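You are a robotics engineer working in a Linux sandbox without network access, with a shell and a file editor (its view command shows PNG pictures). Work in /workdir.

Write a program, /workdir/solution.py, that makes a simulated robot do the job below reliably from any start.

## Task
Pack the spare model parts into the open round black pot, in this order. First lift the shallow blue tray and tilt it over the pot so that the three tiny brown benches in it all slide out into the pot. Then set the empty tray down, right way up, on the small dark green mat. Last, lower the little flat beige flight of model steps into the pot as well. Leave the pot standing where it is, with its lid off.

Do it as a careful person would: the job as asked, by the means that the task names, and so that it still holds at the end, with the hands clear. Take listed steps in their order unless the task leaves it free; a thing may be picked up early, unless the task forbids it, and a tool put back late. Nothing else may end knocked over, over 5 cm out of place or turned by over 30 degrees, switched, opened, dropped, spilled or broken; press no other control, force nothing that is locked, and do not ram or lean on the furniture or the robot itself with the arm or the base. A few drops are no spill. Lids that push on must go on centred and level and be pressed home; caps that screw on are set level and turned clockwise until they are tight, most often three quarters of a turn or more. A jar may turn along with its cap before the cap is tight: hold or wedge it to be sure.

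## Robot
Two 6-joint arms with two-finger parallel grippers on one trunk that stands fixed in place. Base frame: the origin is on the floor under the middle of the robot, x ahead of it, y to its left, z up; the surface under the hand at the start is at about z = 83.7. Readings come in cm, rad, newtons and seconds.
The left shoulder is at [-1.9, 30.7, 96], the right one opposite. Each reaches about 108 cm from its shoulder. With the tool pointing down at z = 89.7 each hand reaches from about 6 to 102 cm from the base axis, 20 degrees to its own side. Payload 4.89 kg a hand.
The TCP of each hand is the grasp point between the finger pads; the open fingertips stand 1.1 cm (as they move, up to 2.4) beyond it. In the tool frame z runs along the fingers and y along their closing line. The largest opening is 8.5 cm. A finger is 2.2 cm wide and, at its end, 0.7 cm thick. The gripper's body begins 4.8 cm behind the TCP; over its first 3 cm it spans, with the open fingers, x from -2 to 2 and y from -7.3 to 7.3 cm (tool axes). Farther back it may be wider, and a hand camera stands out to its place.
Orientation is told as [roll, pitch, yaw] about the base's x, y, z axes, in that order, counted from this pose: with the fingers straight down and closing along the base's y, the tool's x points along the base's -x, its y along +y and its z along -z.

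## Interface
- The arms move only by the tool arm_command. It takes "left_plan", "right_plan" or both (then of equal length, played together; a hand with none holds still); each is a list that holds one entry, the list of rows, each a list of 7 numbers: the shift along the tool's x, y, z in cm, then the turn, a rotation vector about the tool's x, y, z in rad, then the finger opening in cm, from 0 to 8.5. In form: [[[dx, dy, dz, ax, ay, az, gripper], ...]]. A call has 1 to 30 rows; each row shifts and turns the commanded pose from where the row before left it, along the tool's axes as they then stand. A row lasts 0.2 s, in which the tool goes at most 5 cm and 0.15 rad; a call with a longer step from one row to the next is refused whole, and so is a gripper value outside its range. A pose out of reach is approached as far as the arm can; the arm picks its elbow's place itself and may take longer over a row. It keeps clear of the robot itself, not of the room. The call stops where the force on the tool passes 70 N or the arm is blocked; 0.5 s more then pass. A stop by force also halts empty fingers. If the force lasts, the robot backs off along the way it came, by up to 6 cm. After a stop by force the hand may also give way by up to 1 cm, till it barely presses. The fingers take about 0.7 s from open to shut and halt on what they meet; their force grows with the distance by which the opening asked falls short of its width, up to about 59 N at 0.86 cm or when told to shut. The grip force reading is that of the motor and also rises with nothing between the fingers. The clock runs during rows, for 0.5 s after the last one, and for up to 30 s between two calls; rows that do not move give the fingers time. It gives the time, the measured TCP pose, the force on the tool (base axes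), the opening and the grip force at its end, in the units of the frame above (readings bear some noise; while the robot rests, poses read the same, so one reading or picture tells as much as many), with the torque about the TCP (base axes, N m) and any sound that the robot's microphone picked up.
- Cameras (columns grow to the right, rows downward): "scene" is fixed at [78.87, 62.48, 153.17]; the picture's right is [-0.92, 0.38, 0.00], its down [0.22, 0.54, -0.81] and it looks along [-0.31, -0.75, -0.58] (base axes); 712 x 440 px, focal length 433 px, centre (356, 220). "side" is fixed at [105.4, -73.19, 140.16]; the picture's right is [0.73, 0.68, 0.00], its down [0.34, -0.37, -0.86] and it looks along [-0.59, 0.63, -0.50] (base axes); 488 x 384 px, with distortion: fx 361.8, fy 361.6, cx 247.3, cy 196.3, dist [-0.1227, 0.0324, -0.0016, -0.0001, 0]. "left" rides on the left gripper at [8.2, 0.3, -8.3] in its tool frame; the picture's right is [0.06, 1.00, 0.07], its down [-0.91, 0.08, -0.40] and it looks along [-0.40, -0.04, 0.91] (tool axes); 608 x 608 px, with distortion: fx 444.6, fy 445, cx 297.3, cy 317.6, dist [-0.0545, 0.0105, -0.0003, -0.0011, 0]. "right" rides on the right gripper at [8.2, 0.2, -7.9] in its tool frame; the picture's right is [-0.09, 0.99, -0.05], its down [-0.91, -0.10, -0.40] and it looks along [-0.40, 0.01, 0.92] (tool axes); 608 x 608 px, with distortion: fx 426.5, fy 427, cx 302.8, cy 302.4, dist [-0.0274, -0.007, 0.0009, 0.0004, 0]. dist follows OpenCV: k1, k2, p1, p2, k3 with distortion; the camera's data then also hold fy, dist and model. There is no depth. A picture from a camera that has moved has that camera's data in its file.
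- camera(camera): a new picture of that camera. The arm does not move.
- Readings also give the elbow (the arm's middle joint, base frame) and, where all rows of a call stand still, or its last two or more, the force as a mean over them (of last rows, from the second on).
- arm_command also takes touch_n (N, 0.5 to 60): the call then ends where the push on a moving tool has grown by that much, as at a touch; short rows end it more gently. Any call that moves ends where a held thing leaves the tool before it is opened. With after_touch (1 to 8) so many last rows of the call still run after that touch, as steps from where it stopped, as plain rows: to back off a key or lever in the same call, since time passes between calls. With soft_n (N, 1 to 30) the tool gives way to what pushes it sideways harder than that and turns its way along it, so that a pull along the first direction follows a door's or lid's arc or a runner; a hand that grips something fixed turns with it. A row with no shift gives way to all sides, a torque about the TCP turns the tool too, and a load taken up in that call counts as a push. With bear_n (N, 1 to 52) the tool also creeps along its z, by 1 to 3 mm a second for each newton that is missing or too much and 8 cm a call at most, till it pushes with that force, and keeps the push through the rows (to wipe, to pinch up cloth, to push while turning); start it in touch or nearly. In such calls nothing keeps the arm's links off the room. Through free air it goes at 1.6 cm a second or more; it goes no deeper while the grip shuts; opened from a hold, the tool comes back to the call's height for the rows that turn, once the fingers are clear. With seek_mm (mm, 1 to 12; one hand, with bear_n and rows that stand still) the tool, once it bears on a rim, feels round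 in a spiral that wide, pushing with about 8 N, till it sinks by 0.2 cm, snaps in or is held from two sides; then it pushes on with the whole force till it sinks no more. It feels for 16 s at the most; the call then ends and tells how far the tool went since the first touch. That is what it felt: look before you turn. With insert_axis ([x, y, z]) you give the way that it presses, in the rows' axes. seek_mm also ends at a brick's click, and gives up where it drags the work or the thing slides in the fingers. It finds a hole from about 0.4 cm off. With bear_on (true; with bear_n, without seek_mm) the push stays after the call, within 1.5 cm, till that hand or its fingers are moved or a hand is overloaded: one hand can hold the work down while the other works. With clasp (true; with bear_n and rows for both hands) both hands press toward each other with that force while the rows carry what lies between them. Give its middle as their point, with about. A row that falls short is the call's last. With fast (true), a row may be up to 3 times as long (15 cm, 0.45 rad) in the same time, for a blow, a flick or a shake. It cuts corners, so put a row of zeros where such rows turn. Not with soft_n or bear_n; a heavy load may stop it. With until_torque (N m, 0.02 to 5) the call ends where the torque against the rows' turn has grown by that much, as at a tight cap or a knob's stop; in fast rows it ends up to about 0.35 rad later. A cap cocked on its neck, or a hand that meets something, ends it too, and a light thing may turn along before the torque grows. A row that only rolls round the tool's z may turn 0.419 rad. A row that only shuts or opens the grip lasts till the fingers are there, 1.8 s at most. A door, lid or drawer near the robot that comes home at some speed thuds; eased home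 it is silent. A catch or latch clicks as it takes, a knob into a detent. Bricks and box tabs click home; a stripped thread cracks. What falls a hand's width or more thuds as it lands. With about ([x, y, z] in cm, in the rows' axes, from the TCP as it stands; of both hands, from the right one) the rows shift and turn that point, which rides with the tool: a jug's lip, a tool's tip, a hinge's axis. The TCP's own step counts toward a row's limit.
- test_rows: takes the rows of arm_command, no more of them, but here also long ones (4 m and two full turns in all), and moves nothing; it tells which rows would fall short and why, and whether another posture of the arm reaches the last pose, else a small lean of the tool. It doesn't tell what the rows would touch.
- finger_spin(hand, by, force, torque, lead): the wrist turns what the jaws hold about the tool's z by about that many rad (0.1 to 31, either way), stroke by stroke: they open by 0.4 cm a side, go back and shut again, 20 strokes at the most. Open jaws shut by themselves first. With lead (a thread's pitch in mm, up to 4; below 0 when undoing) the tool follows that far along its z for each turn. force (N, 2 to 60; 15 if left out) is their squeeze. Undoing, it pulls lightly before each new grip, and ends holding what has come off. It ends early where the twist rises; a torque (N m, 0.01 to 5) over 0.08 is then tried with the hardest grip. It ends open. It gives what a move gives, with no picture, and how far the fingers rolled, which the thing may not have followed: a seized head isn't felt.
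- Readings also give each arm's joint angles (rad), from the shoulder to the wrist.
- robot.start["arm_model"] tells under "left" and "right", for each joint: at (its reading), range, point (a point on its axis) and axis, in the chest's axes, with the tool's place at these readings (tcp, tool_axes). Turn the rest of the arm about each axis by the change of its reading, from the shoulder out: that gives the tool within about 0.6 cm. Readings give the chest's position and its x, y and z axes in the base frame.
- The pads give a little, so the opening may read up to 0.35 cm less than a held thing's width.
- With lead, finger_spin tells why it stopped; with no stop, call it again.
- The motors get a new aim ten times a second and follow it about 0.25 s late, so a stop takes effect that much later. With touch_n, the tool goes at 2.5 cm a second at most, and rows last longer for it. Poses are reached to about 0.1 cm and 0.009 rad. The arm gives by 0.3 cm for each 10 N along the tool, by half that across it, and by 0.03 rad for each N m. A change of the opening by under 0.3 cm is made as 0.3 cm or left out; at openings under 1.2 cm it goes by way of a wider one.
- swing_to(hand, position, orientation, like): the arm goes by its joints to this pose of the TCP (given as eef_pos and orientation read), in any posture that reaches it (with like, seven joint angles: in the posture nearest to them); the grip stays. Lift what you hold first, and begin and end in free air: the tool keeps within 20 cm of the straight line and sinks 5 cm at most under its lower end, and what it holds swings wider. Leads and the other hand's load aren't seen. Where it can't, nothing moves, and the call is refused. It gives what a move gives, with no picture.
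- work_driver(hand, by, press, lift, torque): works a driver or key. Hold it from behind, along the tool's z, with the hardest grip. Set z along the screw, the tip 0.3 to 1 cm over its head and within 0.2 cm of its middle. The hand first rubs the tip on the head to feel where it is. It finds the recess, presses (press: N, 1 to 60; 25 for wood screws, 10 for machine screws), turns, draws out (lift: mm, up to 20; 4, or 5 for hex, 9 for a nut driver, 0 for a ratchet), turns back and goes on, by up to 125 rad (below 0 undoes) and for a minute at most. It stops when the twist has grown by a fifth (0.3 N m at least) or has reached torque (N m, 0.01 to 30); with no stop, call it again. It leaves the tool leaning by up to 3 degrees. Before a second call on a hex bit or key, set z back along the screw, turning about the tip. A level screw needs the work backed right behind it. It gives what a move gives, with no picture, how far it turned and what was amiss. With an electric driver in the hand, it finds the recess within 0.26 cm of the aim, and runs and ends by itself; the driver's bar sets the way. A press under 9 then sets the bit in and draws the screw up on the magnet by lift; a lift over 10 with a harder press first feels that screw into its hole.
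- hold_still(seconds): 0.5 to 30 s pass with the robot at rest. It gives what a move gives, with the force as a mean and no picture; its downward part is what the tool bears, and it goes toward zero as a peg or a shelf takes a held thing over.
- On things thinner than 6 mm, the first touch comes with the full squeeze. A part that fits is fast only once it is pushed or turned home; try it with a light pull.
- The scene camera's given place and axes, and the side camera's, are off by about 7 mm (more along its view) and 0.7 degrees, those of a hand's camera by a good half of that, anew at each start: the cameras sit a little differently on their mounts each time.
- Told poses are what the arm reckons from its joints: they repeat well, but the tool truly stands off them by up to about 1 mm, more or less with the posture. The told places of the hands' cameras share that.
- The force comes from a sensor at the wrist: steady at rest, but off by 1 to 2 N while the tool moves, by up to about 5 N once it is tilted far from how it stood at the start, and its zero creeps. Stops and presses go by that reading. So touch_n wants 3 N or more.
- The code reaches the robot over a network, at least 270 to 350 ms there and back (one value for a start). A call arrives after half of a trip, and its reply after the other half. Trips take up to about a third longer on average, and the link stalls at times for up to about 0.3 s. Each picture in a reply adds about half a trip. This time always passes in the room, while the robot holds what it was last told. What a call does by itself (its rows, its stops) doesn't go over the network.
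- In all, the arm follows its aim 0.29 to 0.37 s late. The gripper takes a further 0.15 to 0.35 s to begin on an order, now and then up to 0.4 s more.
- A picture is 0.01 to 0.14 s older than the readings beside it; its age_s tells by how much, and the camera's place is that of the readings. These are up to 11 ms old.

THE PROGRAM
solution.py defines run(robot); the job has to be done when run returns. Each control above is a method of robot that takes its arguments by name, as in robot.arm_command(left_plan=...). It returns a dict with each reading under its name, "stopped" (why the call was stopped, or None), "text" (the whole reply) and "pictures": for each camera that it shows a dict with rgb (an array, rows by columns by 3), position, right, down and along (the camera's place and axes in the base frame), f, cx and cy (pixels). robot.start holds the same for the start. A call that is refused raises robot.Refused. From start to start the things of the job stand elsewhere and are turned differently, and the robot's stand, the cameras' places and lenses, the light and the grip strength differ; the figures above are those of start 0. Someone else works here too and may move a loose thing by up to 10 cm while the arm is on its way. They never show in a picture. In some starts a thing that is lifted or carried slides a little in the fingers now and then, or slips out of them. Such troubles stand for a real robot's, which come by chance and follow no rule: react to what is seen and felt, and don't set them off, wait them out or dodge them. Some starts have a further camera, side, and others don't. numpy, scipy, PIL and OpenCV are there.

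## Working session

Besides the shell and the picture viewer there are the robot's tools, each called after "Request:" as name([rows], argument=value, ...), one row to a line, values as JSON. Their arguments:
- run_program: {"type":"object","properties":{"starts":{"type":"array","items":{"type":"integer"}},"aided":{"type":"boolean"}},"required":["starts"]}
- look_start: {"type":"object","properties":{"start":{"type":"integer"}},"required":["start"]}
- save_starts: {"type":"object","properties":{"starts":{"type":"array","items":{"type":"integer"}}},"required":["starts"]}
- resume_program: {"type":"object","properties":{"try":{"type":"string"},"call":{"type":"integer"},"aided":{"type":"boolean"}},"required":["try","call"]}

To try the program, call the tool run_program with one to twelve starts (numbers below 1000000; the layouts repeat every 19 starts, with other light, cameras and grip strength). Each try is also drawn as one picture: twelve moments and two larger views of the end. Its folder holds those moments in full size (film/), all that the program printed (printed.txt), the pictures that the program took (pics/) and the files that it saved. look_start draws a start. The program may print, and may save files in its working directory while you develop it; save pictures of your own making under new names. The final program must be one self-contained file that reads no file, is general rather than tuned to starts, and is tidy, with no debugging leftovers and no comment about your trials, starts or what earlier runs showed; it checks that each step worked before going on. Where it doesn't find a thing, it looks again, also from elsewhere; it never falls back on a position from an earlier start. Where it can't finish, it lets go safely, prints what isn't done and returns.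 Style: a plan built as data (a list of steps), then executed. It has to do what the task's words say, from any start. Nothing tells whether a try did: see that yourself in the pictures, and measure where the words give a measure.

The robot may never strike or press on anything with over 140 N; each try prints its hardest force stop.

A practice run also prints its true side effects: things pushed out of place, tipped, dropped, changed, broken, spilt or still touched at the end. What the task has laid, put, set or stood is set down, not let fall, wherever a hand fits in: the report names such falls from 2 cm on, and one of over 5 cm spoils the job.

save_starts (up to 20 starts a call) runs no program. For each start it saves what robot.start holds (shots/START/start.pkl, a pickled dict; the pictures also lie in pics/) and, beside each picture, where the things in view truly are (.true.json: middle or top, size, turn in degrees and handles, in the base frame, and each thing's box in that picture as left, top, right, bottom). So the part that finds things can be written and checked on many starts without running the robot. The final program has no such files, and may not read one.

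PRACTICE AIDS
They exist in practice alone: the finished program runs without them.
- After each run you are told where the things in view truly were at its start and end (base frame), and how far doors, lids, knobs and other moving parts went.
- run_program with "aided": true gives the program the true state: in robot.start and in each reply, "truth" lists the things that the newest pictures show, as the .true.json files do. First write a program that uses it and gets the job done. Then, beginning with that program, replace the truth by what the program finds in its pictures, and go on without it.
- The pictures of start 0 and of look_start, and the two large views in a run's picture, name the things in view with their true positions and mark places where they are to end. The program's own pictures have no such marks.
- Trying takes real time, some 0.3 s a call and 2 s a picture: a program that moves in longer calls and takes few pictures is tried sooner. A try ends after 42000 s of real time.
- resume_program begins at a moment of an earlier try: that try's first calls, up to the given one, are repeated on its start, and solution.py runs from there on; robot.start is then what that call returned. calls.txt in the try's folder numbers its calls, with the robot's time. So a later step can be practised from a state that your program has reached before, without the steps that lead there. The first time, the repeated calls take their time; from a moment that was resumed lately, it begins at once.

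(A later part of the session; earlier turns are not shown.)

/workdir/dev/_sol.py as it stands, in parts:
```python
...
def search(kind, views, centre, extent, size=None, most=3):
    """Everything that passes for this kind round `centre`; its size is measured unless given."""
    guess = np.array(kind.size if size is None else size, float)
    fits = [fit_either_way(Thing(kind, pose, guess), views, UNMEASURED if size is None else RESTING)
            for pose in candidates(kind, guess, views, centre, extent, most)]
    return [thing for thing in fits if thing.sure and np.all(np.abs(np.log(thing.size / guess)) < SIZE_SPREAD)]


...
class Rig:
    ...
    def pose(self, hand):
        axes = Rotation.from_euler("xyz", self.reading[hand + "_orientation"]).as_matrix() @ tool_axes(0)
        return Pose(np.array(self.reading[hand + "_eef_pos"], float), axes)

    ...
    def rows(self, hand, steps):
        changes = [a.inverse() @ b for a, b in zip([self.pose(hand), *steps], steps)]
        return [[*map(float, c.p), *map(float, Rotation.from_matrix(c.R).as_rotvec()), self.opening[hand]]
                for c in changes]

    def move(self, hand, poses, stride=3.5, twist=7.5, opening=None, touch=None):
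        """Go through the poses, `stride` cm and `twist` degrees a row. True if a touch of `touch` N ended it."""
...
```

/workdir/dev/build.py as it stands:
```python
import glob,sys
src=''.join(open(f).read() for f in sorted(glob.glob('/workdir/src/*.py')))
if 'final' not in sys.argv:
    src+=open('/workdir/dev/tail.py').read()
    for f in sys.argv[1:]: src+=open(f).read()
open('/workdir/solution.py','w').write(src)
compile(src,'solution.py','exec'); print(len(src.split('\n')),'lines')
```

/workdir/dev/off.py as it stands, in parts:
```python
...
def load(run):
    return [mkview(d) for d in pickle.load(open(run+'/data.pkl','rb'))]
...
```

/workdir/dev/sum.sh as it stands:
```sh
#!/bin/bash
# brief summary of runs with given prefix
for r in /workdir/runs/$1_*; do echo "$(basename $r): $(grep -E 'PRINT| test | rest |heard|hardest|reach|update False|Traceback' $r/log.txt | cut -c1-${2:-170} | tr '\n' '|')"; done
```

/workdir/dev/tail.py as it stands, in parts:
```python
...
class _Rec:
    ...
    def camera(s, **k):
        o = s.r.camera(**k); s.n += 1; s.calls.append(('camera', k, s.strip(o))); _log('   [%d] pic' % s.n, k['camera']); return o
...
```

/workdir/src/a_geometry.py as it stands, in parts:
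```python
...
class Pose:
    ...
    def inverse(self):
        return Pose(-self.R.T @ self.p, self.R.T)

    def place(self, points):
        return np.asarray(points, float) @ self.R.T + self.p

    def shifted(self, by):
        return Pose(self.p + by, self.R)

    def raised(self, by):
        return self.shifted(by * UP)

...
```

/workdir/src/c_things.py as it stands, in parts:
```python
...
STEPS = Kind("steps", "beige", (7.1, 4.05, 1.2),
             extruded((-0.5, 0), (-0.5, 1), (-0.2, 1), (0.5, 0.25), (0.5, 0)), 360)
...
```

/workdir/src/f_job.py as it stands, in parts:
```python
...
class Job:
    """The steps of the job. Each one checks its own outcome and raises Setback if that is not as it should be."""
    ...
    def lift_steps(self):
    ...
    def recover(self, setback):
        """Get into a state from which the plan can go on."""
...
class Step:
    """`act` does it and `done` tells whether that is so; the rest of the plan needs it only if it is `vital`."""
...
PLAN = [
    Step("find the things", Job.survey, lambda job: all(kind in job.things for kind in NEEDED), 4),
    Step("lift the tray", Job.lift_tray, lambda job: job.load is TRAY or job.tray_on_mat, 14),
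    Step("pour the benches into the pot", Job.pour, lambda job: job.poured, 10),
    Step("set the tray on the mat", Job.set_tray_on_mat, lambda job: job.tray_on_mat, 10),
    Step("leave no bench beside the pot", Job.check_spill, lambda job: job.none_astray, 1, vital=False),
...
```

```bash
cd /workdir && ls runs/021_start39 runs/021_start39/film; dev/sum.sh 022
```

```text
runs/021_start39:
calls.pkl
calls.txt
film
film.png
log.txt
pics
printed.txt
solution.py

runs/021_start39/film:
00_0s.png
01_14s.png
02_30s.png
03_41s.png
04_57s.png
05_73s.png
06_92s.png
07_105s.png
08_130s.png
09_146s.png
10_177s.png
11_193s.png
022_start40: PRINT lower the steps into the pot: it slipped out of the fingers|PRINT lower the steps into the pot: it slipped out of the fingers|PRINT lower the steps into the pot: it slipped out of the fingers| rest left| rest left| rest right|PRINT done|
022_start41: PRINT lift the tray: there is no room for the hand beside the tray|PRINT lift the tray: there is no room for the hand beside the tray|PRINT lift the tray: there is no room for the hand beside the tray|PRINT lift the tray: there is no room for the hand beside the tray|PRINT lift the tray: there is no room for the hand beside the tray|PRINT lift the tray: there is no room for the hand beside the tray|PRINT lift the tray: there is no room for the hand beside the tray|PRINT lift the tray: there is no room for the hand beside the tray|PRINT lift the tray: there is no room for the hand beside the tray|PRINT lift the tray: there is no room for the hand beside the tray|PRINT lift the tray: there is no room for the hand beside the tray|PRINT lift the tray: there is no room for the hand beside the tray|PRINT lift the tray: there is no room for the hand beside the tray|PRINT lift the tray: there is no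 room for the hand beside the tray| rest left| rest right|PRINT not done: lift the tray; pour the benches into the pot; set the tray on the mat; leave no bench beside the pot; lift the steps; lower the steps into the pot; check |
022_start42:  rest left| rest left| rest right|PRINT done|
022_start43:    [42] t77 left 23 [ 40.75 -25.42  99.27] [  86.   61. -137.] F [0.  1.3 0.7] gap 0.33  ['heard: thud, thud']| rest left| rest left| rest right|PRINT done|
022_start44:    [42] t74 left 24 [ 43.63 -18.95 100.28] [  83.   61. -134.] F [-0.4 -1.7  3.2] gap 0.32  ['heard: thud']|PRINT lower the steps into the pot: it slipped out of the fingers|PRINT lower the steps into the pot: it slipped out of the fingers| rest left| rest left| rest right|PRINT done|
022_start45:  rest left| rest left| rest right|PRINT done|
022_start46: PRINT lift the steps: it slipped out of the fingers|PRINT lower the steps into the pot: it slipped out of the fingers|   [115] t205 left 25 [62.08 14.65 95.89] [ 0.  0. 17.] F [-0.1  0.8  0.6] gap 3.31 eft hand): the held thing left the tool; t ['heard: thud']|PRINT lower the steps into the pot: it slipped out of the fingers| rest left| update False mat p[ 76.26 -19.97  84.07] yaw 83.0 tilt 0.0 size[24.7  11.47  0.42] sup 0.93 fill 0.81 seen 1.49| rest left| rest right|PRINT done|
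022_start47: PRINT pour the benches into the pot: the tray did not come to rest where it should|PRINT pour the benches into the pot: the tray had slid too far in the fingers| rest left|PRINT lower the steps into the pot: it slipped out of the fingers| rest left| rest left| rest left| rest right|PRINT done|
022_start48:  rest left| rest left| rest right|PRINT done|
022_start49:    [42] t72 left 23 [ 64.29 -29.73  91.17] [  86.   60. -127.] F [ 2.8 -1.6 -0.2] gap 0.26  ['heard: thud']|PRINT lower the steps into the pot: the pot is out of this arm's reach| rest left| rest left| rest right|PRINT done|
022_start50:  rest left| rest left| rest right|PRINT done|
022_start51: PRINT lift the steps: it slipped out of the fingers|   [101] t181 left 15 [63.07 -9.17 97.21] [  0.  -6. -40.] F [ 0.4 -0.1 -1. ] gap 3.13 ft hand): the held thing left the tool; th ['heard: thud']|PRINT lower the steps into the pot: it slipped out of the fingers|PRINT lower the steps into the pot: it slipped out of the fingers|PRINT lower the steps into the pot: it slipped out of the fingers| rest left| rest left| rest right|PRINT done|
```

```bash
cd /workdir; grep -v ' pic ' runs/022_start41/log.txt | sed -n '9,32p' | cut -c1-190; echo; grep -v ' pic ' runs/022_start44/log.txt | sed -n '/== lift the steps/,/== check/p' | cut -c1-170 | tail -32
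```

```text
   [10] t14 right 9 [ 62.1  -12.81 118.44] [ -0. -12. -65.] F [-0.4 -0.2 -0.2] gap 8.51  
 table 84.21
  tray p[59.92  5.28 85.53] yaw -85.6 tilt 0.0 size[13.96  9.67  2.65] sup 0.94 fill 0.91 seen 7.63
  pot p[ 58.61 -10.81  87.69] yaw 0.0 tilt 0.0 size[11.76 11.76  6.97] sup 0.94 fill 0.97 seen 5.97
  mat p[82.48 -0.67 84.37] yaw -85.6 tilt 0.0 size[24.64 11.61  0.33] sup 0.93 fill 0.93 seen 7.36
  steps p[60.61 17.47 84.83] yaw 96.0 tilt 0.0 size[7.46 4.26 1.24] sup 0.93 fill 1.00 seen 6.07
  lid p[ 67.18 -39.21  85.99] yaw 0.0 tilt 0.0 size[11.69 11.69  3.58] sup 0.93 fill 0.99 seen 5.26
== lift the tray
   [14] t27 right 22 [ 54.06 -11.16 119.47] [  0. -24.  70.] F [ 0.4 -0.5  1.1] gap 8.51  
 update True tray p[59.92  5.24 85.53] yaw -85.4 tilt 0.0 size[13.96  9.67  2.65] sup 0.99 fill 0.92 seen 0.89
   [17] t32 left 14 [ 59.93   5.46 100.87] [ 0.  6. -0.] F [ 0.3  0.3 -0.5] gap 8.51  
 update True tray p[59.96  5.27 85.53] yaw -85.5 tilt 0.0 size[13.96  9.67  2.65] sup 0.99 fill 0.92 seen 1.00
   [19] t38 left 12 [57.57 11.94 96.65] [  0. -46.   4.] F [-2.6  1.4  3.1] gap 2.0 eft hand): the force on the tool changed b 
PRINT lift the tray: there is no room for the hand beside the tray
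   [20] t40 left 2 [57.56 11.94 96.67] [  0. -46.   4.] F [-2.8  1.3  3.1] gap 2.52  
   [21] t41 left 2 [57.61 11.98 98.25] [  0. -46.   4.] F [-3.   1.8  2.9] gap 2.52  
== lift the tray
 update True tray p[59.91  5.25 85.53] yaw -85.2 tilt 0.0 size[13.96  9.67  2.65] sup 0.99 fill 0.92 seen 0.89
   [24] t45 left 10 [ 59.99   5.37 100.89] [-0.  6.  0.] F [ 0.2 -0.1 -0.4] gap 8.47  
 update True tray p[59.96  5.29 85.53] yaw -85.5 tilt 0.0 size[13.96  9.67  2.65] sup 0.99 fill 0.92 seen 1.00
   [26] t51 left 12 [57.68 11.9  97.19] [  0. -46.   4.] F [-2.2  1.6  3.7] gap 2.0 eft hand): the force on the tool changed b 
PRINT lift the tray: there is no room for the hand beside the tray
   [27] t53 left 2 [57.59 11.95 97.19] [ -0. -46.   5.] F [-2.1  1.9  3.7] gap 2.52  
   [28] t54 left 1 [57.59 11.96 98.25] [ -0. -46.   5.] F [-2.2  0.9  3.5] gap 2.52  

 held moved [ 0.03 -0.02 -0.09] 1.6deg steps p[51.68 21.4  86.6 ] yaw -29.4 tilt 1.6 size[7.39 4.27 1.28] sup 0.98 fill 0.86 seen 0.69
== lower the steps into the pot
   [98] t171 left 13 [54.38  5.99 95.31] [  0.   0. -37.] F [ 0.4  1.4 -0.2] gap 3.35 eft hand): the held thing left the tool; t 
PRINT lower the steps into the pot: it slipped out of the fingers
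   [99] t173 left 2 [54.37  5.97 95.3 ] [  0.   0. -37.] F [ 0.3  1.4 -0.4] gap 3.83  
   [100] t174 left 2 [54.4   5.95 97.15] [  0.  -0. -37.] F [-0.1 -0.1 -0.9] gap 3.89  
== lift the steps
   [102] t177 left 10 [53.93  6.98 99.89] [ 0. -0. -0.] F [ 0.2  0.1 -0.4] gap 8.53  
 update True steps p[52.31 11.67 83.76] yaw -28.5 tilt 0.0 size[7.39 4.27 1.28] sup 0.98 fill 0.99 seen 1.00
   [104] t181 left 9 [54.56 10.5  87.54] [  0.  -0. -28.] F [-0.1  0.4  0.2] gap 5.72  
 update True steps p[52.33 11.67 83.76] yaw -28.6 tilt 0.0 size[7.39 4.27 1.28] sup 0.96 fill 0.95 seen 1.37
   [107] t186 left 14 [54.57 10.38 85.06] [  0.  -0. -28.] F [ 0.  -0.1  0.3] gap 5.72 eft hand): the force on the tool changed b 
 update True steps p[52.31 11.68 83.76] yaw -28.5 tilt 0.0 size[7.39 4.27 1.28] sup 0.98 fill 0.89 seen 0.86
   [109] t187 left 1 [54.6  10.4  85.29] [  0.  -0. -28.] F [-0.2  0.4 -0.8] gap 5.72  
   [110] t190 left 2 [54.57 10.39 85.35] [  0.  -0. -29.] F [ 0.2  0.6 -0.1] gap 4.29  
 update True steps p[52.31 11.68 83.76] yaw -28.7 tilt 0.0 size[7.4  4.27 1.28] sup 0.98 fill 0.90 seen 0.71
   [112] t192 left 3 [54.56 10.42 88.32] [  0.  -0. -29.] F [ 0.   0.7 -0.5] gap 4.29  
 held moved [-0.    0.    0.03] 0.8deg steps p[52.3  11.71 86.76] yaw -28.7 tilt 0.8 size[7.4  4.27 1.28] sup 0.98 fill 0.90 seen 0.71
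== lower the steps into the pot
   [115] t195 right 6 [ 46.57 -31.25 120.59] [ -0. -17.  70.] F [-1.3 -0.4 -0.8] gap 8.53  
 held moved [-0.02  0.01  0.06] 0.8deg steps p[52.28 11.71 86.82] yaw -28.7 tilt 1.6 size[7.4  4.27 1.28] sup 0.98 fill 0.90 seen 0.96
 update True pot p[ 52.3  -13.93  86.77] yaw 0.0 tilt 0.0 size[11.64 11.64  7.3 ] sup 0.97 fill 1.00 seen 1.00
   [118] t200 left 18 [ 53.01 -14.54  97.91] [ -0. -33. -42.] F [-0.3  0.1  1.4] gap 4.29  
 held moved [ 0.03 -0.02  0.01] 1.6deg steps p[ 52.   -13.59  95.25] yaw -41.8 tilt 32.3 size[7.4  4.27 1.28] sup 0.96 fill 0.85 seen 0.79
 update True pot p[ 52.33 -13.88  86.77] yaw 0.0 tilt 0.0 size[11.64 11.64  7.3 ] sup 0.82 fill 0.99 seen 1.28
   [121] t203 left 2 [ 52.98 -14.41  96.93] [  0. -33. -43.] F [ 0.2 -0.7  1.9] gap 4.29  
   [122] t208 left 26 [ 53.01 -14.49  90.39] [  0. -33. -43.] F [ 0.  -0.4  2.6] gap 4.29 eft hand): the force on the tool changed b 
   [123] t211 left 13 [ 53.38 -14.75  89.38] [ -0. -21. -42.] F [-0.4 -0.5  1. ] gap 4.29  
   [124] t213 left 4 [ 53.38 -14.75  89.4 ] [ -0. -21. -42.] F [-0.5 -0.6  0.9] gap 4.75  
   [125] t215 left 5 [ 53.4  -14.77  92.48] [ -0. -21. -42.] F [ 0.7 -0.3  0.3] gap 4.75  
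   [126] t217 left 7 [ 53.36 -14.73 100.12] [ -0. -21. -42.] F [0.1 0.2 0.3] gap 4.75  
== check the result
```

```bash
cd /workdir/dev && cat > t_slips.py <<'E'
import pickle,glob,sys,os,re,numpy as np
for run in [r for a in sys.argv[1:] for r in sorted(glob.glob('/workdir/runs/'+a+'*'))]:
    if not os.path.exists(run+'/calls.pkl'): continue
    log=open(run+'/log.txt').read()
    if 'slipped' not in log and 'slid' not in log and 'nothing' not in log: continue
    pot=np.array(re.search(r'pot p\[([^\]]*)\]',log).group(1).split(),float); tab=float(re.search(r'table ([\d.]+)',log).group(1))
    C=pickle.load(open(run+'/calls.pkl','rb')); out=[]; st=None; prev=C[0][2]
    for kind,k,o in C[1:]:
        if kind!='arm': continue
        h='left' if 'left_plan' in k else 'right'; rows=k[h+'_plan'][0]; op=rows[-1][6]; gap=o[h+'_finger_gap']; p=np.array(o[h+'_eef_pos'])
        if st and st['h']==h:
            dp=p-np.array(prev[h+'_eef_pos']); st['d']+=abs(dp[2])+np.hypot(*dp[:2])
            if 'left the tool' in (o['stopped'] or ''):
                out.append('%s:SLIP t%.0f d%.0f z%.0f pot%.0f'%(st['w'],o['t']-st['t'],st['d'],p[2]-tab,np.hypot(*(p-pot)[:2]))); st=None
            elif op>gap-.1: out.append('%s:ok t%.0f d%.0f'%(st['w'],o['t']-st['t'],st['d'])); st=None
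        elif not st and gap>op+.15 and not np.any(np.array(rows)[:,:6]): st=dict(h=h,t=o['t'],d=0,w='T' if gap<1 else 'S')
        prev=o
    print(os.path.basename(run),' | '.join(out))
E
python3 t_slips.py 010 012 013 014 015 016 017 022; cd ..; grep -v ' pic ' runs/022_start47/log.txt | sed -n '/== lift the tray/,/== set the/p' | grep -E 'held|PRINT|==|left ' | cut -c1-150 | sed -n '6,26p'
```

```text
010_start1 T:ok t61 d127 | S:SLIP t4 d10 z12 pot47 | S:SLIP t11 d33 z14 pot27 | S:ok t2 d3 | S:SLIP t7 d33 z14 pot11 | S:ok t33 d44
013_start24 T:ok t63 d131 | S:SLIP t6 d26 z12 pot28 | S:SLIP t10 d21 z15 pot22 | S:ok t21 d48
013_start26 T:ok t61 d130 | S:SLIP t5 d23 z12 pot45 | S:ok t26 d73
013_start30 T:SLIP t2 d7 z10 pot25 | T:ok t59 d111 | S:ok t28 d72
017_start32 T:SLIP t2 d7 z10 pot26 | T:ok t54 d122 | T:ok t19 d43 | S:ok t30 d72
017_start35 T:ok t57 d123 | T:SLIP t2 d7 z10 pot30 | T:SLIP t2 d7 z10 pot30 | T:ok t20 d41 | S:ok t28 d60
022_start40 T:ok t63 d129 | S:SLIP t4 d9 z11 pot56 | S:SLIP t5 d10 z11 pot55 | S:SLIP t4 d10 z11 pot54 | S:ok t31 d75
022_start44 T:ok t61 d131 | S:SLIP t6 d26 z12 pot31 | S:SLIP t6 d24 z12 pot20 | S:ok t24 d47
022_start46 T:ok t62 d143 | S:SLIP t2 d3 z5 pot74 | S:SLIP t5 d18 z12 pot66 | S:SLIP t6 d24 z12 pot55 | S:ok t31 d83
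022_start47 T:ok t37 d97 | T:ok t62 d144 | S:SLIP t11 d24 z12 pot34 | S:ok t38 d56
022_start51 T:ok t62 d129 | S:SLIP t2 d3 z5 pot47 | S:SLIP t15 d45 z14 pot15 | S:SLIP t7 d18 z14 pot13 | S:SLIP t6 d14 z14 pot14 | S:ok t23 d38
   [24] t44 left 2 [53.29  7.65 89.51] [  0. -46.  -0.] F [ 1.6 -1.  -0.1] gap 0.32  
   [25] t46 left 7 [53.28  7.7  98.92] [  1. -46.  -0.] F [ 1.3 -0.7 -0.4] gap 0.32  
 held moved [ 0.01  0.   -0.49] 2.0deg tray p[55.1   0.93 96.75] yaw -89.8 tilt 2.0 size[13.77  9.52  2.66] sup 0.99 fill 0.97 seen 1.13
== pour the benches into the pot
 held moved [-0.03 -0.    0.  ] 0.6deg tray p[55.07  0.92 96.71] yaw -89.8 tilt 2.6 size[13.77  9.52  2.66] sup 0.96 fill 1.00 seen 0.80
   [33] t58 left 18 [ 71.69 -14.35  99.67] [  0. -49. -37.] F [-0.7 -1.1 -0.3] gap 0.32  
 held moved [ 0.17 -0.12 -0.88] 3.5deg tray p[ 69.26 -21.01  96.74] yaw -127.0 tilt 3.3 size[13.77  9.52  2.66] sup 0.87 fill 0.98 seen 1.05
   [36] t63 left 18 [ 52.72   7.55 100.44] [  0. -52.  -0.] F [ 1.8 -1.4 -0.9] gap 0.32  
   [37] t66 left 6 [52.87  7.65 93.22] [  0. -52.  -0.] F [ 1.1 -0.8  0. ] gap 0.32  
   [38] t68 left 18 [52.86  7.65 91.88] [  0. -52.  -0.] F [ 1.5 -0.8 -0.7] gap 0.32 ft hand): the force on the tool changed by 
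PRINT pour the benches into the pot: the tray did not come to rest where it should
   [39] t70 left 6 [ 52.9    7.63 100.55] [  0. -52.  -0.] F [ 1.3 -0.6 -0.6] gap 0.32  
== pour the benches into the pot
 held moved [-0.27  0.   -0.68] 6.2deg tray p[54.89  0.86 97.05] yaw -89.8 tilt 6.3 size[13.77  9.52  2.66] sup 0.92 fill 1.00 seen 0.78
   [42] t74 left 6 [ 52.7    7.66 101.19] [  1. -58.  -1.] F [ 0.9 -0.9 -0.6] gap 0.32  
   [43] t76 left 7 [52.74  7.54 93.58] [  0. -58.  -0.] F [ 1.4 -0.9  0.6] gap 0.32  
   [44] t80 left 18 [52.81  7.68 91.03] [  0. -58.  -0.] F [ 1.4 -1.   1.3] gap 0.32 eft hand): the force on the tool changed b 
   [45] t82 left 2 [52.8   7.67 91.03] [  0. -58.  -0.] F [ 1.4 -0.8  0.4] gap 1.67  
   [46] t84 left 10 [ 46.74   7.66 103.53] [  0. -58.  -0.] F [ 1.4 -1.1  0.1] gap 1.67  
PRINT pour the benches into the pot: the tray had slid too far in the fingers
   [47] t86 left 2 [ 46.75   7.66 103.53] [  0. -58.  -0.] F [ 1.  -1.2 -0.3] gap 2.19  
```

```bash
cd /workdir && grep -v ' pic ' runs/022_start51/log.txt | grep -E '\[(8[89]|9[0-9]|10[01])\]|pot p' | cut -c1-130 | tail -8; sed -n '90,94p' runs/022_start51/calls.txt | cut -c1-100; for r in 022_start40 022_start44 022_start46 022_start51 013_start24 013_start26 013_start30 017_start32 017_start35; do echo $r $(grep 'held moved.*tray' runs/$r/log.txt | sed -E 's/ held moved \[ *[-0-9.]+ +[-0-9.]+ +([-0-9.]+) *\] ([0-9.]+)deg.*/\1(\2)/'); done
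```

```text
   [98] t178 right 10 [ 56.18 -40.88 120.85] [  0. -22.  70.] F [-0.8 -0.9 -0.8] gap 8.53  
 update True pot p[ 61.82 -24.29  86.25] yaw 0.0 tilt 0.0 size[11.46 11.46  6.92] sup 0.94 fill 0.98 seen 1.23
   [101] t181 left 15 [63.07 -9.17 97.21] [  0.  -6. -40.] F [ 0.4 -0.1 -1. ] gap 3.13 ft hand): the held thing left the tool; th 
 update True pot p[ 61.83 -24.29  86.25] yaw 0.0 tilt 0.0 size[11.46 11.46  6.92] sup 0.98 fill 1.00 seen 1.00
 update True pot p[ 61.82 -24.31  86.25] yaw 0.0 tilt 0.0 size[11.46 11.46  6.92] sup 0.89 fill 0.97 seen 1.10
 update True pot p[ 61.81 -24.3   86.25] yaw 0.0 tilt 0.0 size[11.46 11.46  6.92] sup 0.91 fill 0.96 seen 1.10
 update True pot p[ 61.88 -24.21  86.25] yaw 0.0 tilt 0.0 size[11.46 11.46  6.92] sup 0.74 fill 0.97 seen 1.50
 update True pot p[ 61.91 -24.07  86.25] yaw 0.0 tilt 0.0 size[11.46 11.46  6.92] sup 0.95 fill 0.54 seen 1.00
90 161.6 s camera
91 163.1 s arm_command
92 165.6 s arm_command
93 166.0 s camera
94 167.8 s arm_command
022_start40 -0.08(0.1) -0.01(0.1) -0.01(0.1) -0.1(1.4) -0.53(4.1) 0.04(0.2)
022_start44 0.02(0.8) 0.09(1.3) -0.1(1.5) -0.17(1.2) -0.04(2.4) 0.04(0.3)
022_start46 0.07(0.5) -0.02(0.2) -0.08(1.7) 0.02(1.6) -0.18(1.4) -0.06(1.2)
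022_start51 0.12(0.5) -0.12(1.1) -0.02(0.1) -0.2(0.1) -0.19(1.7) 0.02(0.9)
013_start24 -1.07(4.8) -0.01(0.1) 0.03(0.6) 0.02(0.8) -0.08(1.5) 0.09(4.5)
013_start26 -0.01(3.7) 0.08(0.7) -0.16(2.2) -0.04(5.1) -0.01(1.3) -0.23(3.7)
013_start30 0.14(1.0) 0.03(0.1) -0.01(0.4) 0.13(0.1) -0.07(3.1) -0.03(0.1)
017_start32 -0.32(1.1) -0.03(0.1) 0.03(0.5) -0.23(0.4) -0.53(0.6) -0.01(0.6) -0.06(0.8)
017_start35 0.07(0.1) -0.06(0.4) 0.02(0.0) -0.1(1.7) -0.75(2.4) 0.03(0.3) -0.06(0.0)
```

```bash
cd /workdir && cat > dev/x_ends.py <<'E'

_straddles = straddles
_MODE = ['ends']
def straddles(steps, outward):
    g = list(_straddles(steps, outward))
    return g[2:] if _MODE[0] == 'ends' else g[:2]
Job._put_aside = Job.put_aside
Job.put_aside = lambda s: None
def _exp(job):
    rig = job.rig
    job.free_place = job.things[STEPS].pose.p
    for mode in ('ends', 'ends', 'width', 'width'):
        _MODE[0] = mode; out = []
        try:
            job.lift_steps(); h = job.hand; home = rig.pose(h).raised(5)
            for i in range(8):
                rig.move(h, [home.shifted([0, 5 * (-1) ** i, 0])], stride=2.2)
                o = rig.robot.camera(camera=h)
                T = o['truth']; T = T if isinstance(T, list) else T.get('things', T)
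                for t in T:
                    if 'steps' in t['name']: out.append('%.2f' % rig.pose(h).inverse().place(t.get('centre', t.get('middle')))[2])
            job._put_aside()
        except Setback as e:
            out.append(str(e)); job.recover(e)
        print(mode, *out)
    job.inspected = True
PLAN[1:] = [Step('exp', _exp, lambda j: j.inspected, 1)]
E
python3 - <<'E'
import pickle
C=pickle.load(open('/workdir/runs/020_start29/calls.pkl','rb'))
print(str(C[2][2]['truth'])[:400])
E
python3 dev/build.py dev/x_ends.py
```

```text
[{'name': 'parts tray', 'centre': [61.2, 4.3, 88.0], 'size': [14.0, 9.7, 2.7], 'yaw': -87.0, 'tilt': 0, 'foot_top_z': [86.7, 89.4]}, {'name': 'airbrush cleaning pot', 'centre': [64.4, -13.9, 90.3], 'size': [12.0, 16.2, 7.2], 'yaw': -135.0, 'tilt': 0, 'foot_top_z': [86.7, 93.9]}, {'name': 'model waiting bench', 'centre': [59.7, 4.2, 87.7], 'size': [3.0, 0.8, 1.2], 'yaw': -87.0, 'tilt': 0, 'foot_top
1624 lines
```

Request:
run_program(starts=[51,40,46], aided=true)

```text
start 51: the program ran to its end; ended at 184 s after 116 calls; force stops 0; side effects: model entrance steps was let fall 12 cm into its place; picture: runs/023_start51/film.png
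truly, at the start (base frame, cm): parts tray middle [63.1, -5.0, 84.1], turned -91.0 degrees; airbrush cleaning pot middle [63.9, -24.4, 86.2], turned 83.0 degrees; model waiting bench middle [61.7, -4.9, 83.7], turned -91.0 degrees; model waiting bench middle [64.6, -5.0, 83.7], turned -91.0 degrees; model waiting bench middle [63.1, -5.0, 83.7], turned -91.0 degrees; small craft mat middle [84.8, -13.0, 83.1], turned -91.0 degrees; model entrance steps middle [53.3, 20.8, 83.4], turned 46.0 degrees
truly, at the end (base frame, cm): parts tray middle [63.1, -5.0, 84.1], turned -91.0 degrees; airbrush cleaning pot middle [63.9, -24.4, 86.2], turned 83.0 degrees; model waiting bench middle [61.7, -4.9, 83.7], turned -91.0 degrees; model waiting bench middle [64.6, -5.0, 83.7], turned -91.0 degrees; model waiting bench middle [63.1, -5.0, 83.7], turned -91.0 degrees; small craft mat middle [84.8, -13.0, 83.1], turned -91.0 degrees; model entrance steps middle [58.6, 23.1, 83.1], turned 154.0 degrees; cleaning pot lid middle [64.9, -48.9, 87.4], turned -91.0 degrees
truly, parts that move: magnifier turns from -5 (shut) to 95 (open) degrees: -0.1 at the start, -0.1 to -0.1 on the way, -0.1 at the end; spare-clamp wing nut turns from -180 (shut) to 90 (open) degrees: 0 at the start, 0 to 0 on the way, 0 at the end; spare clamp pin turns from -50 (shut) to 50 (open) degrees: -0 at the start, -0 to -0 on the way, -0 at the end; magnifier wing nut turns from -180 (shut) to 90 (open) degrees: 0 at the start, 0 to 0 on the way, 0 at the end; clip arm turns from -60 (shut) to 60 (open) degrees: -0 at the start, -0 to -0 on the way, -0 at the end; pliers handle turns from 0 (shut) to 50 (open) degrees: 34 at the start, 34 to 34 on the way, 34 at the end; stand cross bar turns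 from -60 (shut) to 60 (open) degrees: 0 at the start, 0 to 0 on the way, 0 at the end; clip wing nut turns from -180 (shut) to 90 (open) degrees: 0 at the start, 0 to 0 on the way, 0 at the end
ends 0.97 1.36 1.42 1.40 1.37 1.35 1.42 1.39 the steps did not come to rest where it should
ends 0.99 0.97 it slipped out of the fingers
width 1.91 1.94 2.04 2.06 2.02 2.07 2.11 2.09 the steps did not come to rest where it should
width it slipped out of the fingers
done

start 40: the program ran to its end; ended at 195 s after 119 calls; force stops 0; side effects: none; picture: runs/023_start40/film.png
truly, at the start (base frame, cm): parts tray middle [58.2, -0.6, 76.6], turned -88.0 degrees; airbrush cleaning pot middle [52.0, -27.1, 78.5], turned 82.0 degrees; model waiting bench middle [56.9, -0.7, 76.3], turned -88.0 degrees; model waiting bench middle [59.6, -0.6, 76.3], turned -88.0 degrees; model waiting bench middle [58.3, -0.6, 76.3], turned -88.0 degrees; small craft mat middle [77.8, -6.8, 75.7], turned -88.0 degrees; model entrance steps middle [49.3, 35.3, 75.9], turned 67.0 degrees
truly, at the end (base frame, cm): parts tray middle [58.2, -0.6, 76.6], turned -88.0 degrees; airbrush cleaning pot middle [52.0, -27.1, 78.5], turned 82.0 degrees; model waiting bench middle [56.9, -0.7, 76.3], turned -88.0 degrees; model waiting bench middle [59.6, -0.6, 76.3], turned -88.0 degrees; model waiting bench middle [58.3, -0.6, 76.3], turned -88.0 degrees; small craft mat middle [77.8, -6.8, 75.7], turned -88.0 degrees; model entrance steps middle [49.3, 35.4, 75.9], turned -171.0 degrees; cleaning pot lid middle [61.8, -39.6, 79.5], turned -88.0 degrees
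truly, parts that move: magnifier wing nut turns from -180 (shut) to 90 (open) degrees: 0 at the start, 0 to 0 on the way, 0 at the end; magnifier turns from -5 (shut) to 95 (open) degrees: -0.2 at the start, -0.2 to -0.2 on the way, -0.2 at the end; spare-clamp wing nut turns from -180 (shut) to 90 (open) degrees: 0 at the start, 0 to 0 on the way, 0 at the end; spare clamp pin turns from -50 (shut) to 50 (open) degrees: -0 at the start, -0 to -0 on the way, -0 at the end; stand cross bar turns from -60 (shut) to 60 (open) degrees: 0 at the start, 0 to 0 on the way, 0 at the end; clip arm turns from -60 (shut) to 60 (open) degrees: -0 at the start, -0 to -0 on the way, -0 at the end; crocodile clip turns from 0 (shut) to 26 (open) degrees: -0.1 at the start, -0.1 to -0.1 on the way, -0.1 at the end; bar wing nut turns from -180 (shut) to 90 (open) degrees: 0 at the start, 0 to 0 on the way, 0 at the end
ends 1.25 1.74 1.74 1.79 1.79 1.86 1.86 1.95
ends 1.27 1.27 it slipped out of the fingers
width 1.73 1.80 1.77 1.78 1.79 1.75 1.76 1.70
width it slipped out of the fingers
done

start 46: the program ran to its end; ended at 226 s after 144 calls; force stops 0; side effects: none; picture: runs/023_start46/film.png
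truly, at the start (base frame, cm): parts tray middle [55.3, -9.6, 85.2], turned -97.0 degrees; airbrush cleaning pot middle [55.2, -40.5, 87.5], turned 77.0 degrees; model waiting bench middle [53.8, -9.5, 84.9], turned -97.0 degrees; model waiting bench middle [56.8, -9.8, 84.9], turned -97.0 degrees; model waiting bench middle [55.3, -9.6, 84.9], turned -97.0 degrees; small craft mat middle [76.7, -20.0, 84.2], turned -97.0 degrees; model entrance steps middle [70.1, 27.4, 84.5], turned 69.0 degrees; cleaning pot lid middle [52.6, -55.0, 88.7], turned -97.0 degrees
truly, at the end (base frame, cm): parts tray middle [55.3, -9.6, 85.2], turned -97.0 degrees; airbrush cleaning pot middle [55.2, -40.5, 87.5], turned 77.0 degrees; model waiting bench middle [53.8, -9.5, 84.9], turned -97.0 degrees; model waiting bench middle [56.8, -9.8, 84.9], turned -97.0 degrees; model waiting bench middle [55.3, -9.6, 84.9], turned -97.0 degrees; small craft mat middle [76.7, -20.0, 84.2], turned -97.0 degrees; model entrance steps middle [70.3, 27.3, 84.5], turned -180.0 degrees; cleaning pot lid middle [52.6, -55.0, 88.7], turned -97.0 degrees
truly, parts that move: clip arm turns from -60 (shut) to 60 (open) degrees: -0 at the start, -0 to -0 on the way, -0 at the end; crocodile clip turns from 0 (shut) to 26 (open) degrees: -0 at the start, -0 to -0 on the way, -0 at the end; clip wing nut turns from -180 (shut) to 90 (open) degrees: 0 at the start, 0 to 0 on the way, 0 at the end; magnifier turns from -5 (shut) to 95 (open) degrees: -0.2 at the start, -0.2 to -0.2 on the way, -0.2 at the end; magnifier wing nut turns from -180 (shut) to 90 (open) degrees: 0 at the start, 0 to 0 on the way, 0 at the end; pliers handle turns from 0 (shut) to 50 (open) degrees: 34 at the start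, 34 to 34 on the way, 34 at the end; spare clamp pin turns from -50 (shut) to 50 (open) degrees: -0 at the start, -0 to -0 on the way, -0 at the end; spare-clamp wing nut turns from -180 (shut) to 90 (open) degrees: 0 at the start, 0 to 0 on the way, 0 at the end
ends 0.85 0.91 0.88 0.86 0.87 0.87 it slipped out of the fingers
ends 0.87 0.93 0.90 0.92 0.89 0.93 0.92 0.89
width 1.78 1.78 1.68 1.72 1.77 1.75 1.72 1.70
width 1.61 1.62 1.55 1.52 1.61 1.62 1.59 1.56
done
```

```bash
cd /workdir; grep -v ' pic ' runs/023_start51/log.txt | grep -B18 'PRINT width 1.91' | grep -vE ' 5 \[' | cut -c1-150 | tail -12;  grep -v ' pic ' runs/022_start49/log.txt | sed -n '/== lift the steps/,/== check/p' | grep -vE 'update True steps' | cut -c1-130 | head -24
```

```text
 update True steps p[53.7  26.61 83.43] yaw -57.4 tilt 0.0 size[7.25 4.29 1.44] sup 0.83 fill 0.99 seen 0.72
   [74] t114 left 1 [55.02 24.51 84.96] [ -0.  -0. -58.] F [ 0.1  0.8 -0.2] gap 5.71  
   [75] t117 left 2 [55.06 24.52 85.01] [ -0.  -0. -58.] F [ 0.6  0.1 -0.3] gap 4.21  
 update True steps p[53.7  26.68 83.41] yaw -57.0 tilt 0.0 size[7.13 4.18 1.41] sup 0.96 fill 0.99 seen 0.64
   [77] t119 left 3 [55.01 24.56 87.99] [ -0.  -0. -58.] F [ 0.2  0.6 -1.1] gap 4.21  
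 held moved [-0.    0.01  0.03] 0.6deg steps p[53.64 26.73 86.43] yaw -57.0 tilt 0.6 size[7.13 4.18 1.41] sup 0.93 fill 0.99 seen 0.64
   [79] t122 left 4 [55.02 29.58 93.02] [ -0.  -0. -58.] F [ 0.2 -0.3 -0.7] gap 4.21  
   [95] t144 left 14 [55.96 20.74 94.37] [-0. -1. -0.] F [-0.1  0.5 -0.3] gap 4.21  
   [96] t146 left 6 [55.93 20.79 87.48] [-0. -1.  0.] F [0.6 0.5 0.4] gap 4.21  
   [97] t149 left 18 [55.83 20.72 86.35] [-0. -1.  0.] F [ 0.  -0.1 -0.1] gap 4.21 ft hand): the force on the tool changed by 
   [98] t151 left 7 [55.92 20.76 96.71] [-0. -1.  0.] F [-0.2  0.6 -1.4] gap 4.21  
PRINT width 1.91 1.94 2.04 2.06 2.02 2.07 2.11 2.09 the steps did not come to rest where it should
== lift the steps
   [70] t122 left 14 [66.28 26.87 91.44] [-0.  1. -0.] F [0.4 0.5 0.4] gap 8.51  
   [72] t127 left 13 [66.36 25.38 79.85] [  0.   0. -46.] F [-0.1  0.2  0.3] gap 5.21  
   [75] t132 left 15 [66.22 25.28 77.36] [  0.  -0. -46.] F [-0.1  0.   1.1] gap 5.21 eft hand): the force on the tool changed b 
   [77] t133 left 1 [66.23 25.29 77.55] [  0.  -0. -46.] F [0.4 0.  0.1] gap 5.21  
   [78] t135 left 2 [66.23 25.29 77.59] [  0.  -0. -46.] F [-0.3  0.3  1.2] gap 3.73  
   [80] t137 left 3 [66.22 25.3  80.55] [  0.  -0. -46.] F [ 0.1 -0.1 -0.7] gap 3.73  
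 held moved [-0.    0.   -0.02] 0.1deg steps p[64.8  26.82 78.85] yaw -46.4 tilt 0.1 size[6.34 3.73 1.28] sup 0.98 fill 0.91 seen 
== lower the steps into the pot
   [82] t143 left 20 [65.64 -6.33 86.01] [  0.  -0. -39.] F [ 0.   0.1 -0.1] gap 3.73  
   [84] t145 right 6 [ 65.52 -41.11 112.88] [  0. -23.  70.] F [-0.6  1.1 -1.8] gap 8.51  
 held moved [ 0.   -0.   -0.15] 1.7deg steps p[64.06 -4.96 84.17] yaw -39.5 tilt 1.6 size[6.34 3.73 1.28] sup 0.99 fill 0.98 seen 
 update True pot p[ 71.67 -24.71  78.28] yaw 0.0 tilt 0.0 size[10.21 10.21  6.03] sup 0.97 fill 1.00 seen 1.00
   [87] t149 left 10 [68.07 -6.34 86.24] [0. 1. 0.] F [-0.1 -0.2 -0.4] gap 3.73  
   [88] t152 left 6 [67.91 -6.35 80.25] [-0.  1.  0.] F [0.5 0.3 0.2] gap 3.73  
   [89] t155 left 18 [67.97 -6.37 77.69] [0. 1. 0.] F [ 0.5 -0.1  0.8] gap 3.73 eft hand): the force on the tool changed b 
   [90] t157 left 2 [67.97 -6.37 77.69] [0. 1. 0.] F [0.1 0.  0.3] gap 5.12  
   [91] t160 left 11 [61.98 -6.29 92.21] [0. 1. 0.] F [ 0.7 -0.2 -0.3] gap 5.12  
PRINT lower the steps into the pot: the pot is out of this arm's reach
   [92] t162 left 2 [62.04 -6.31 92.27] [0. 1. 0.] F [ 0.4  0.2 -0.6] gap 5.64  
   [93] t163 left 1 [62.04 -6.31 92.27] [0. 1. 0.] F [0.4 0.2 0.1] gap 5.64  
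== lift the steps
   [95] t166 left 6 [67.19 -6.24 91.58] [-0.  1. -0.] F [ 0.3 -0.1  0.1] gap 8.51  
   [97] t170 left 9 [68.   -6.29 79.78] [ 0. -0. -0.] F [ 0.1  0.2 -0.2] gap 5.12  
```

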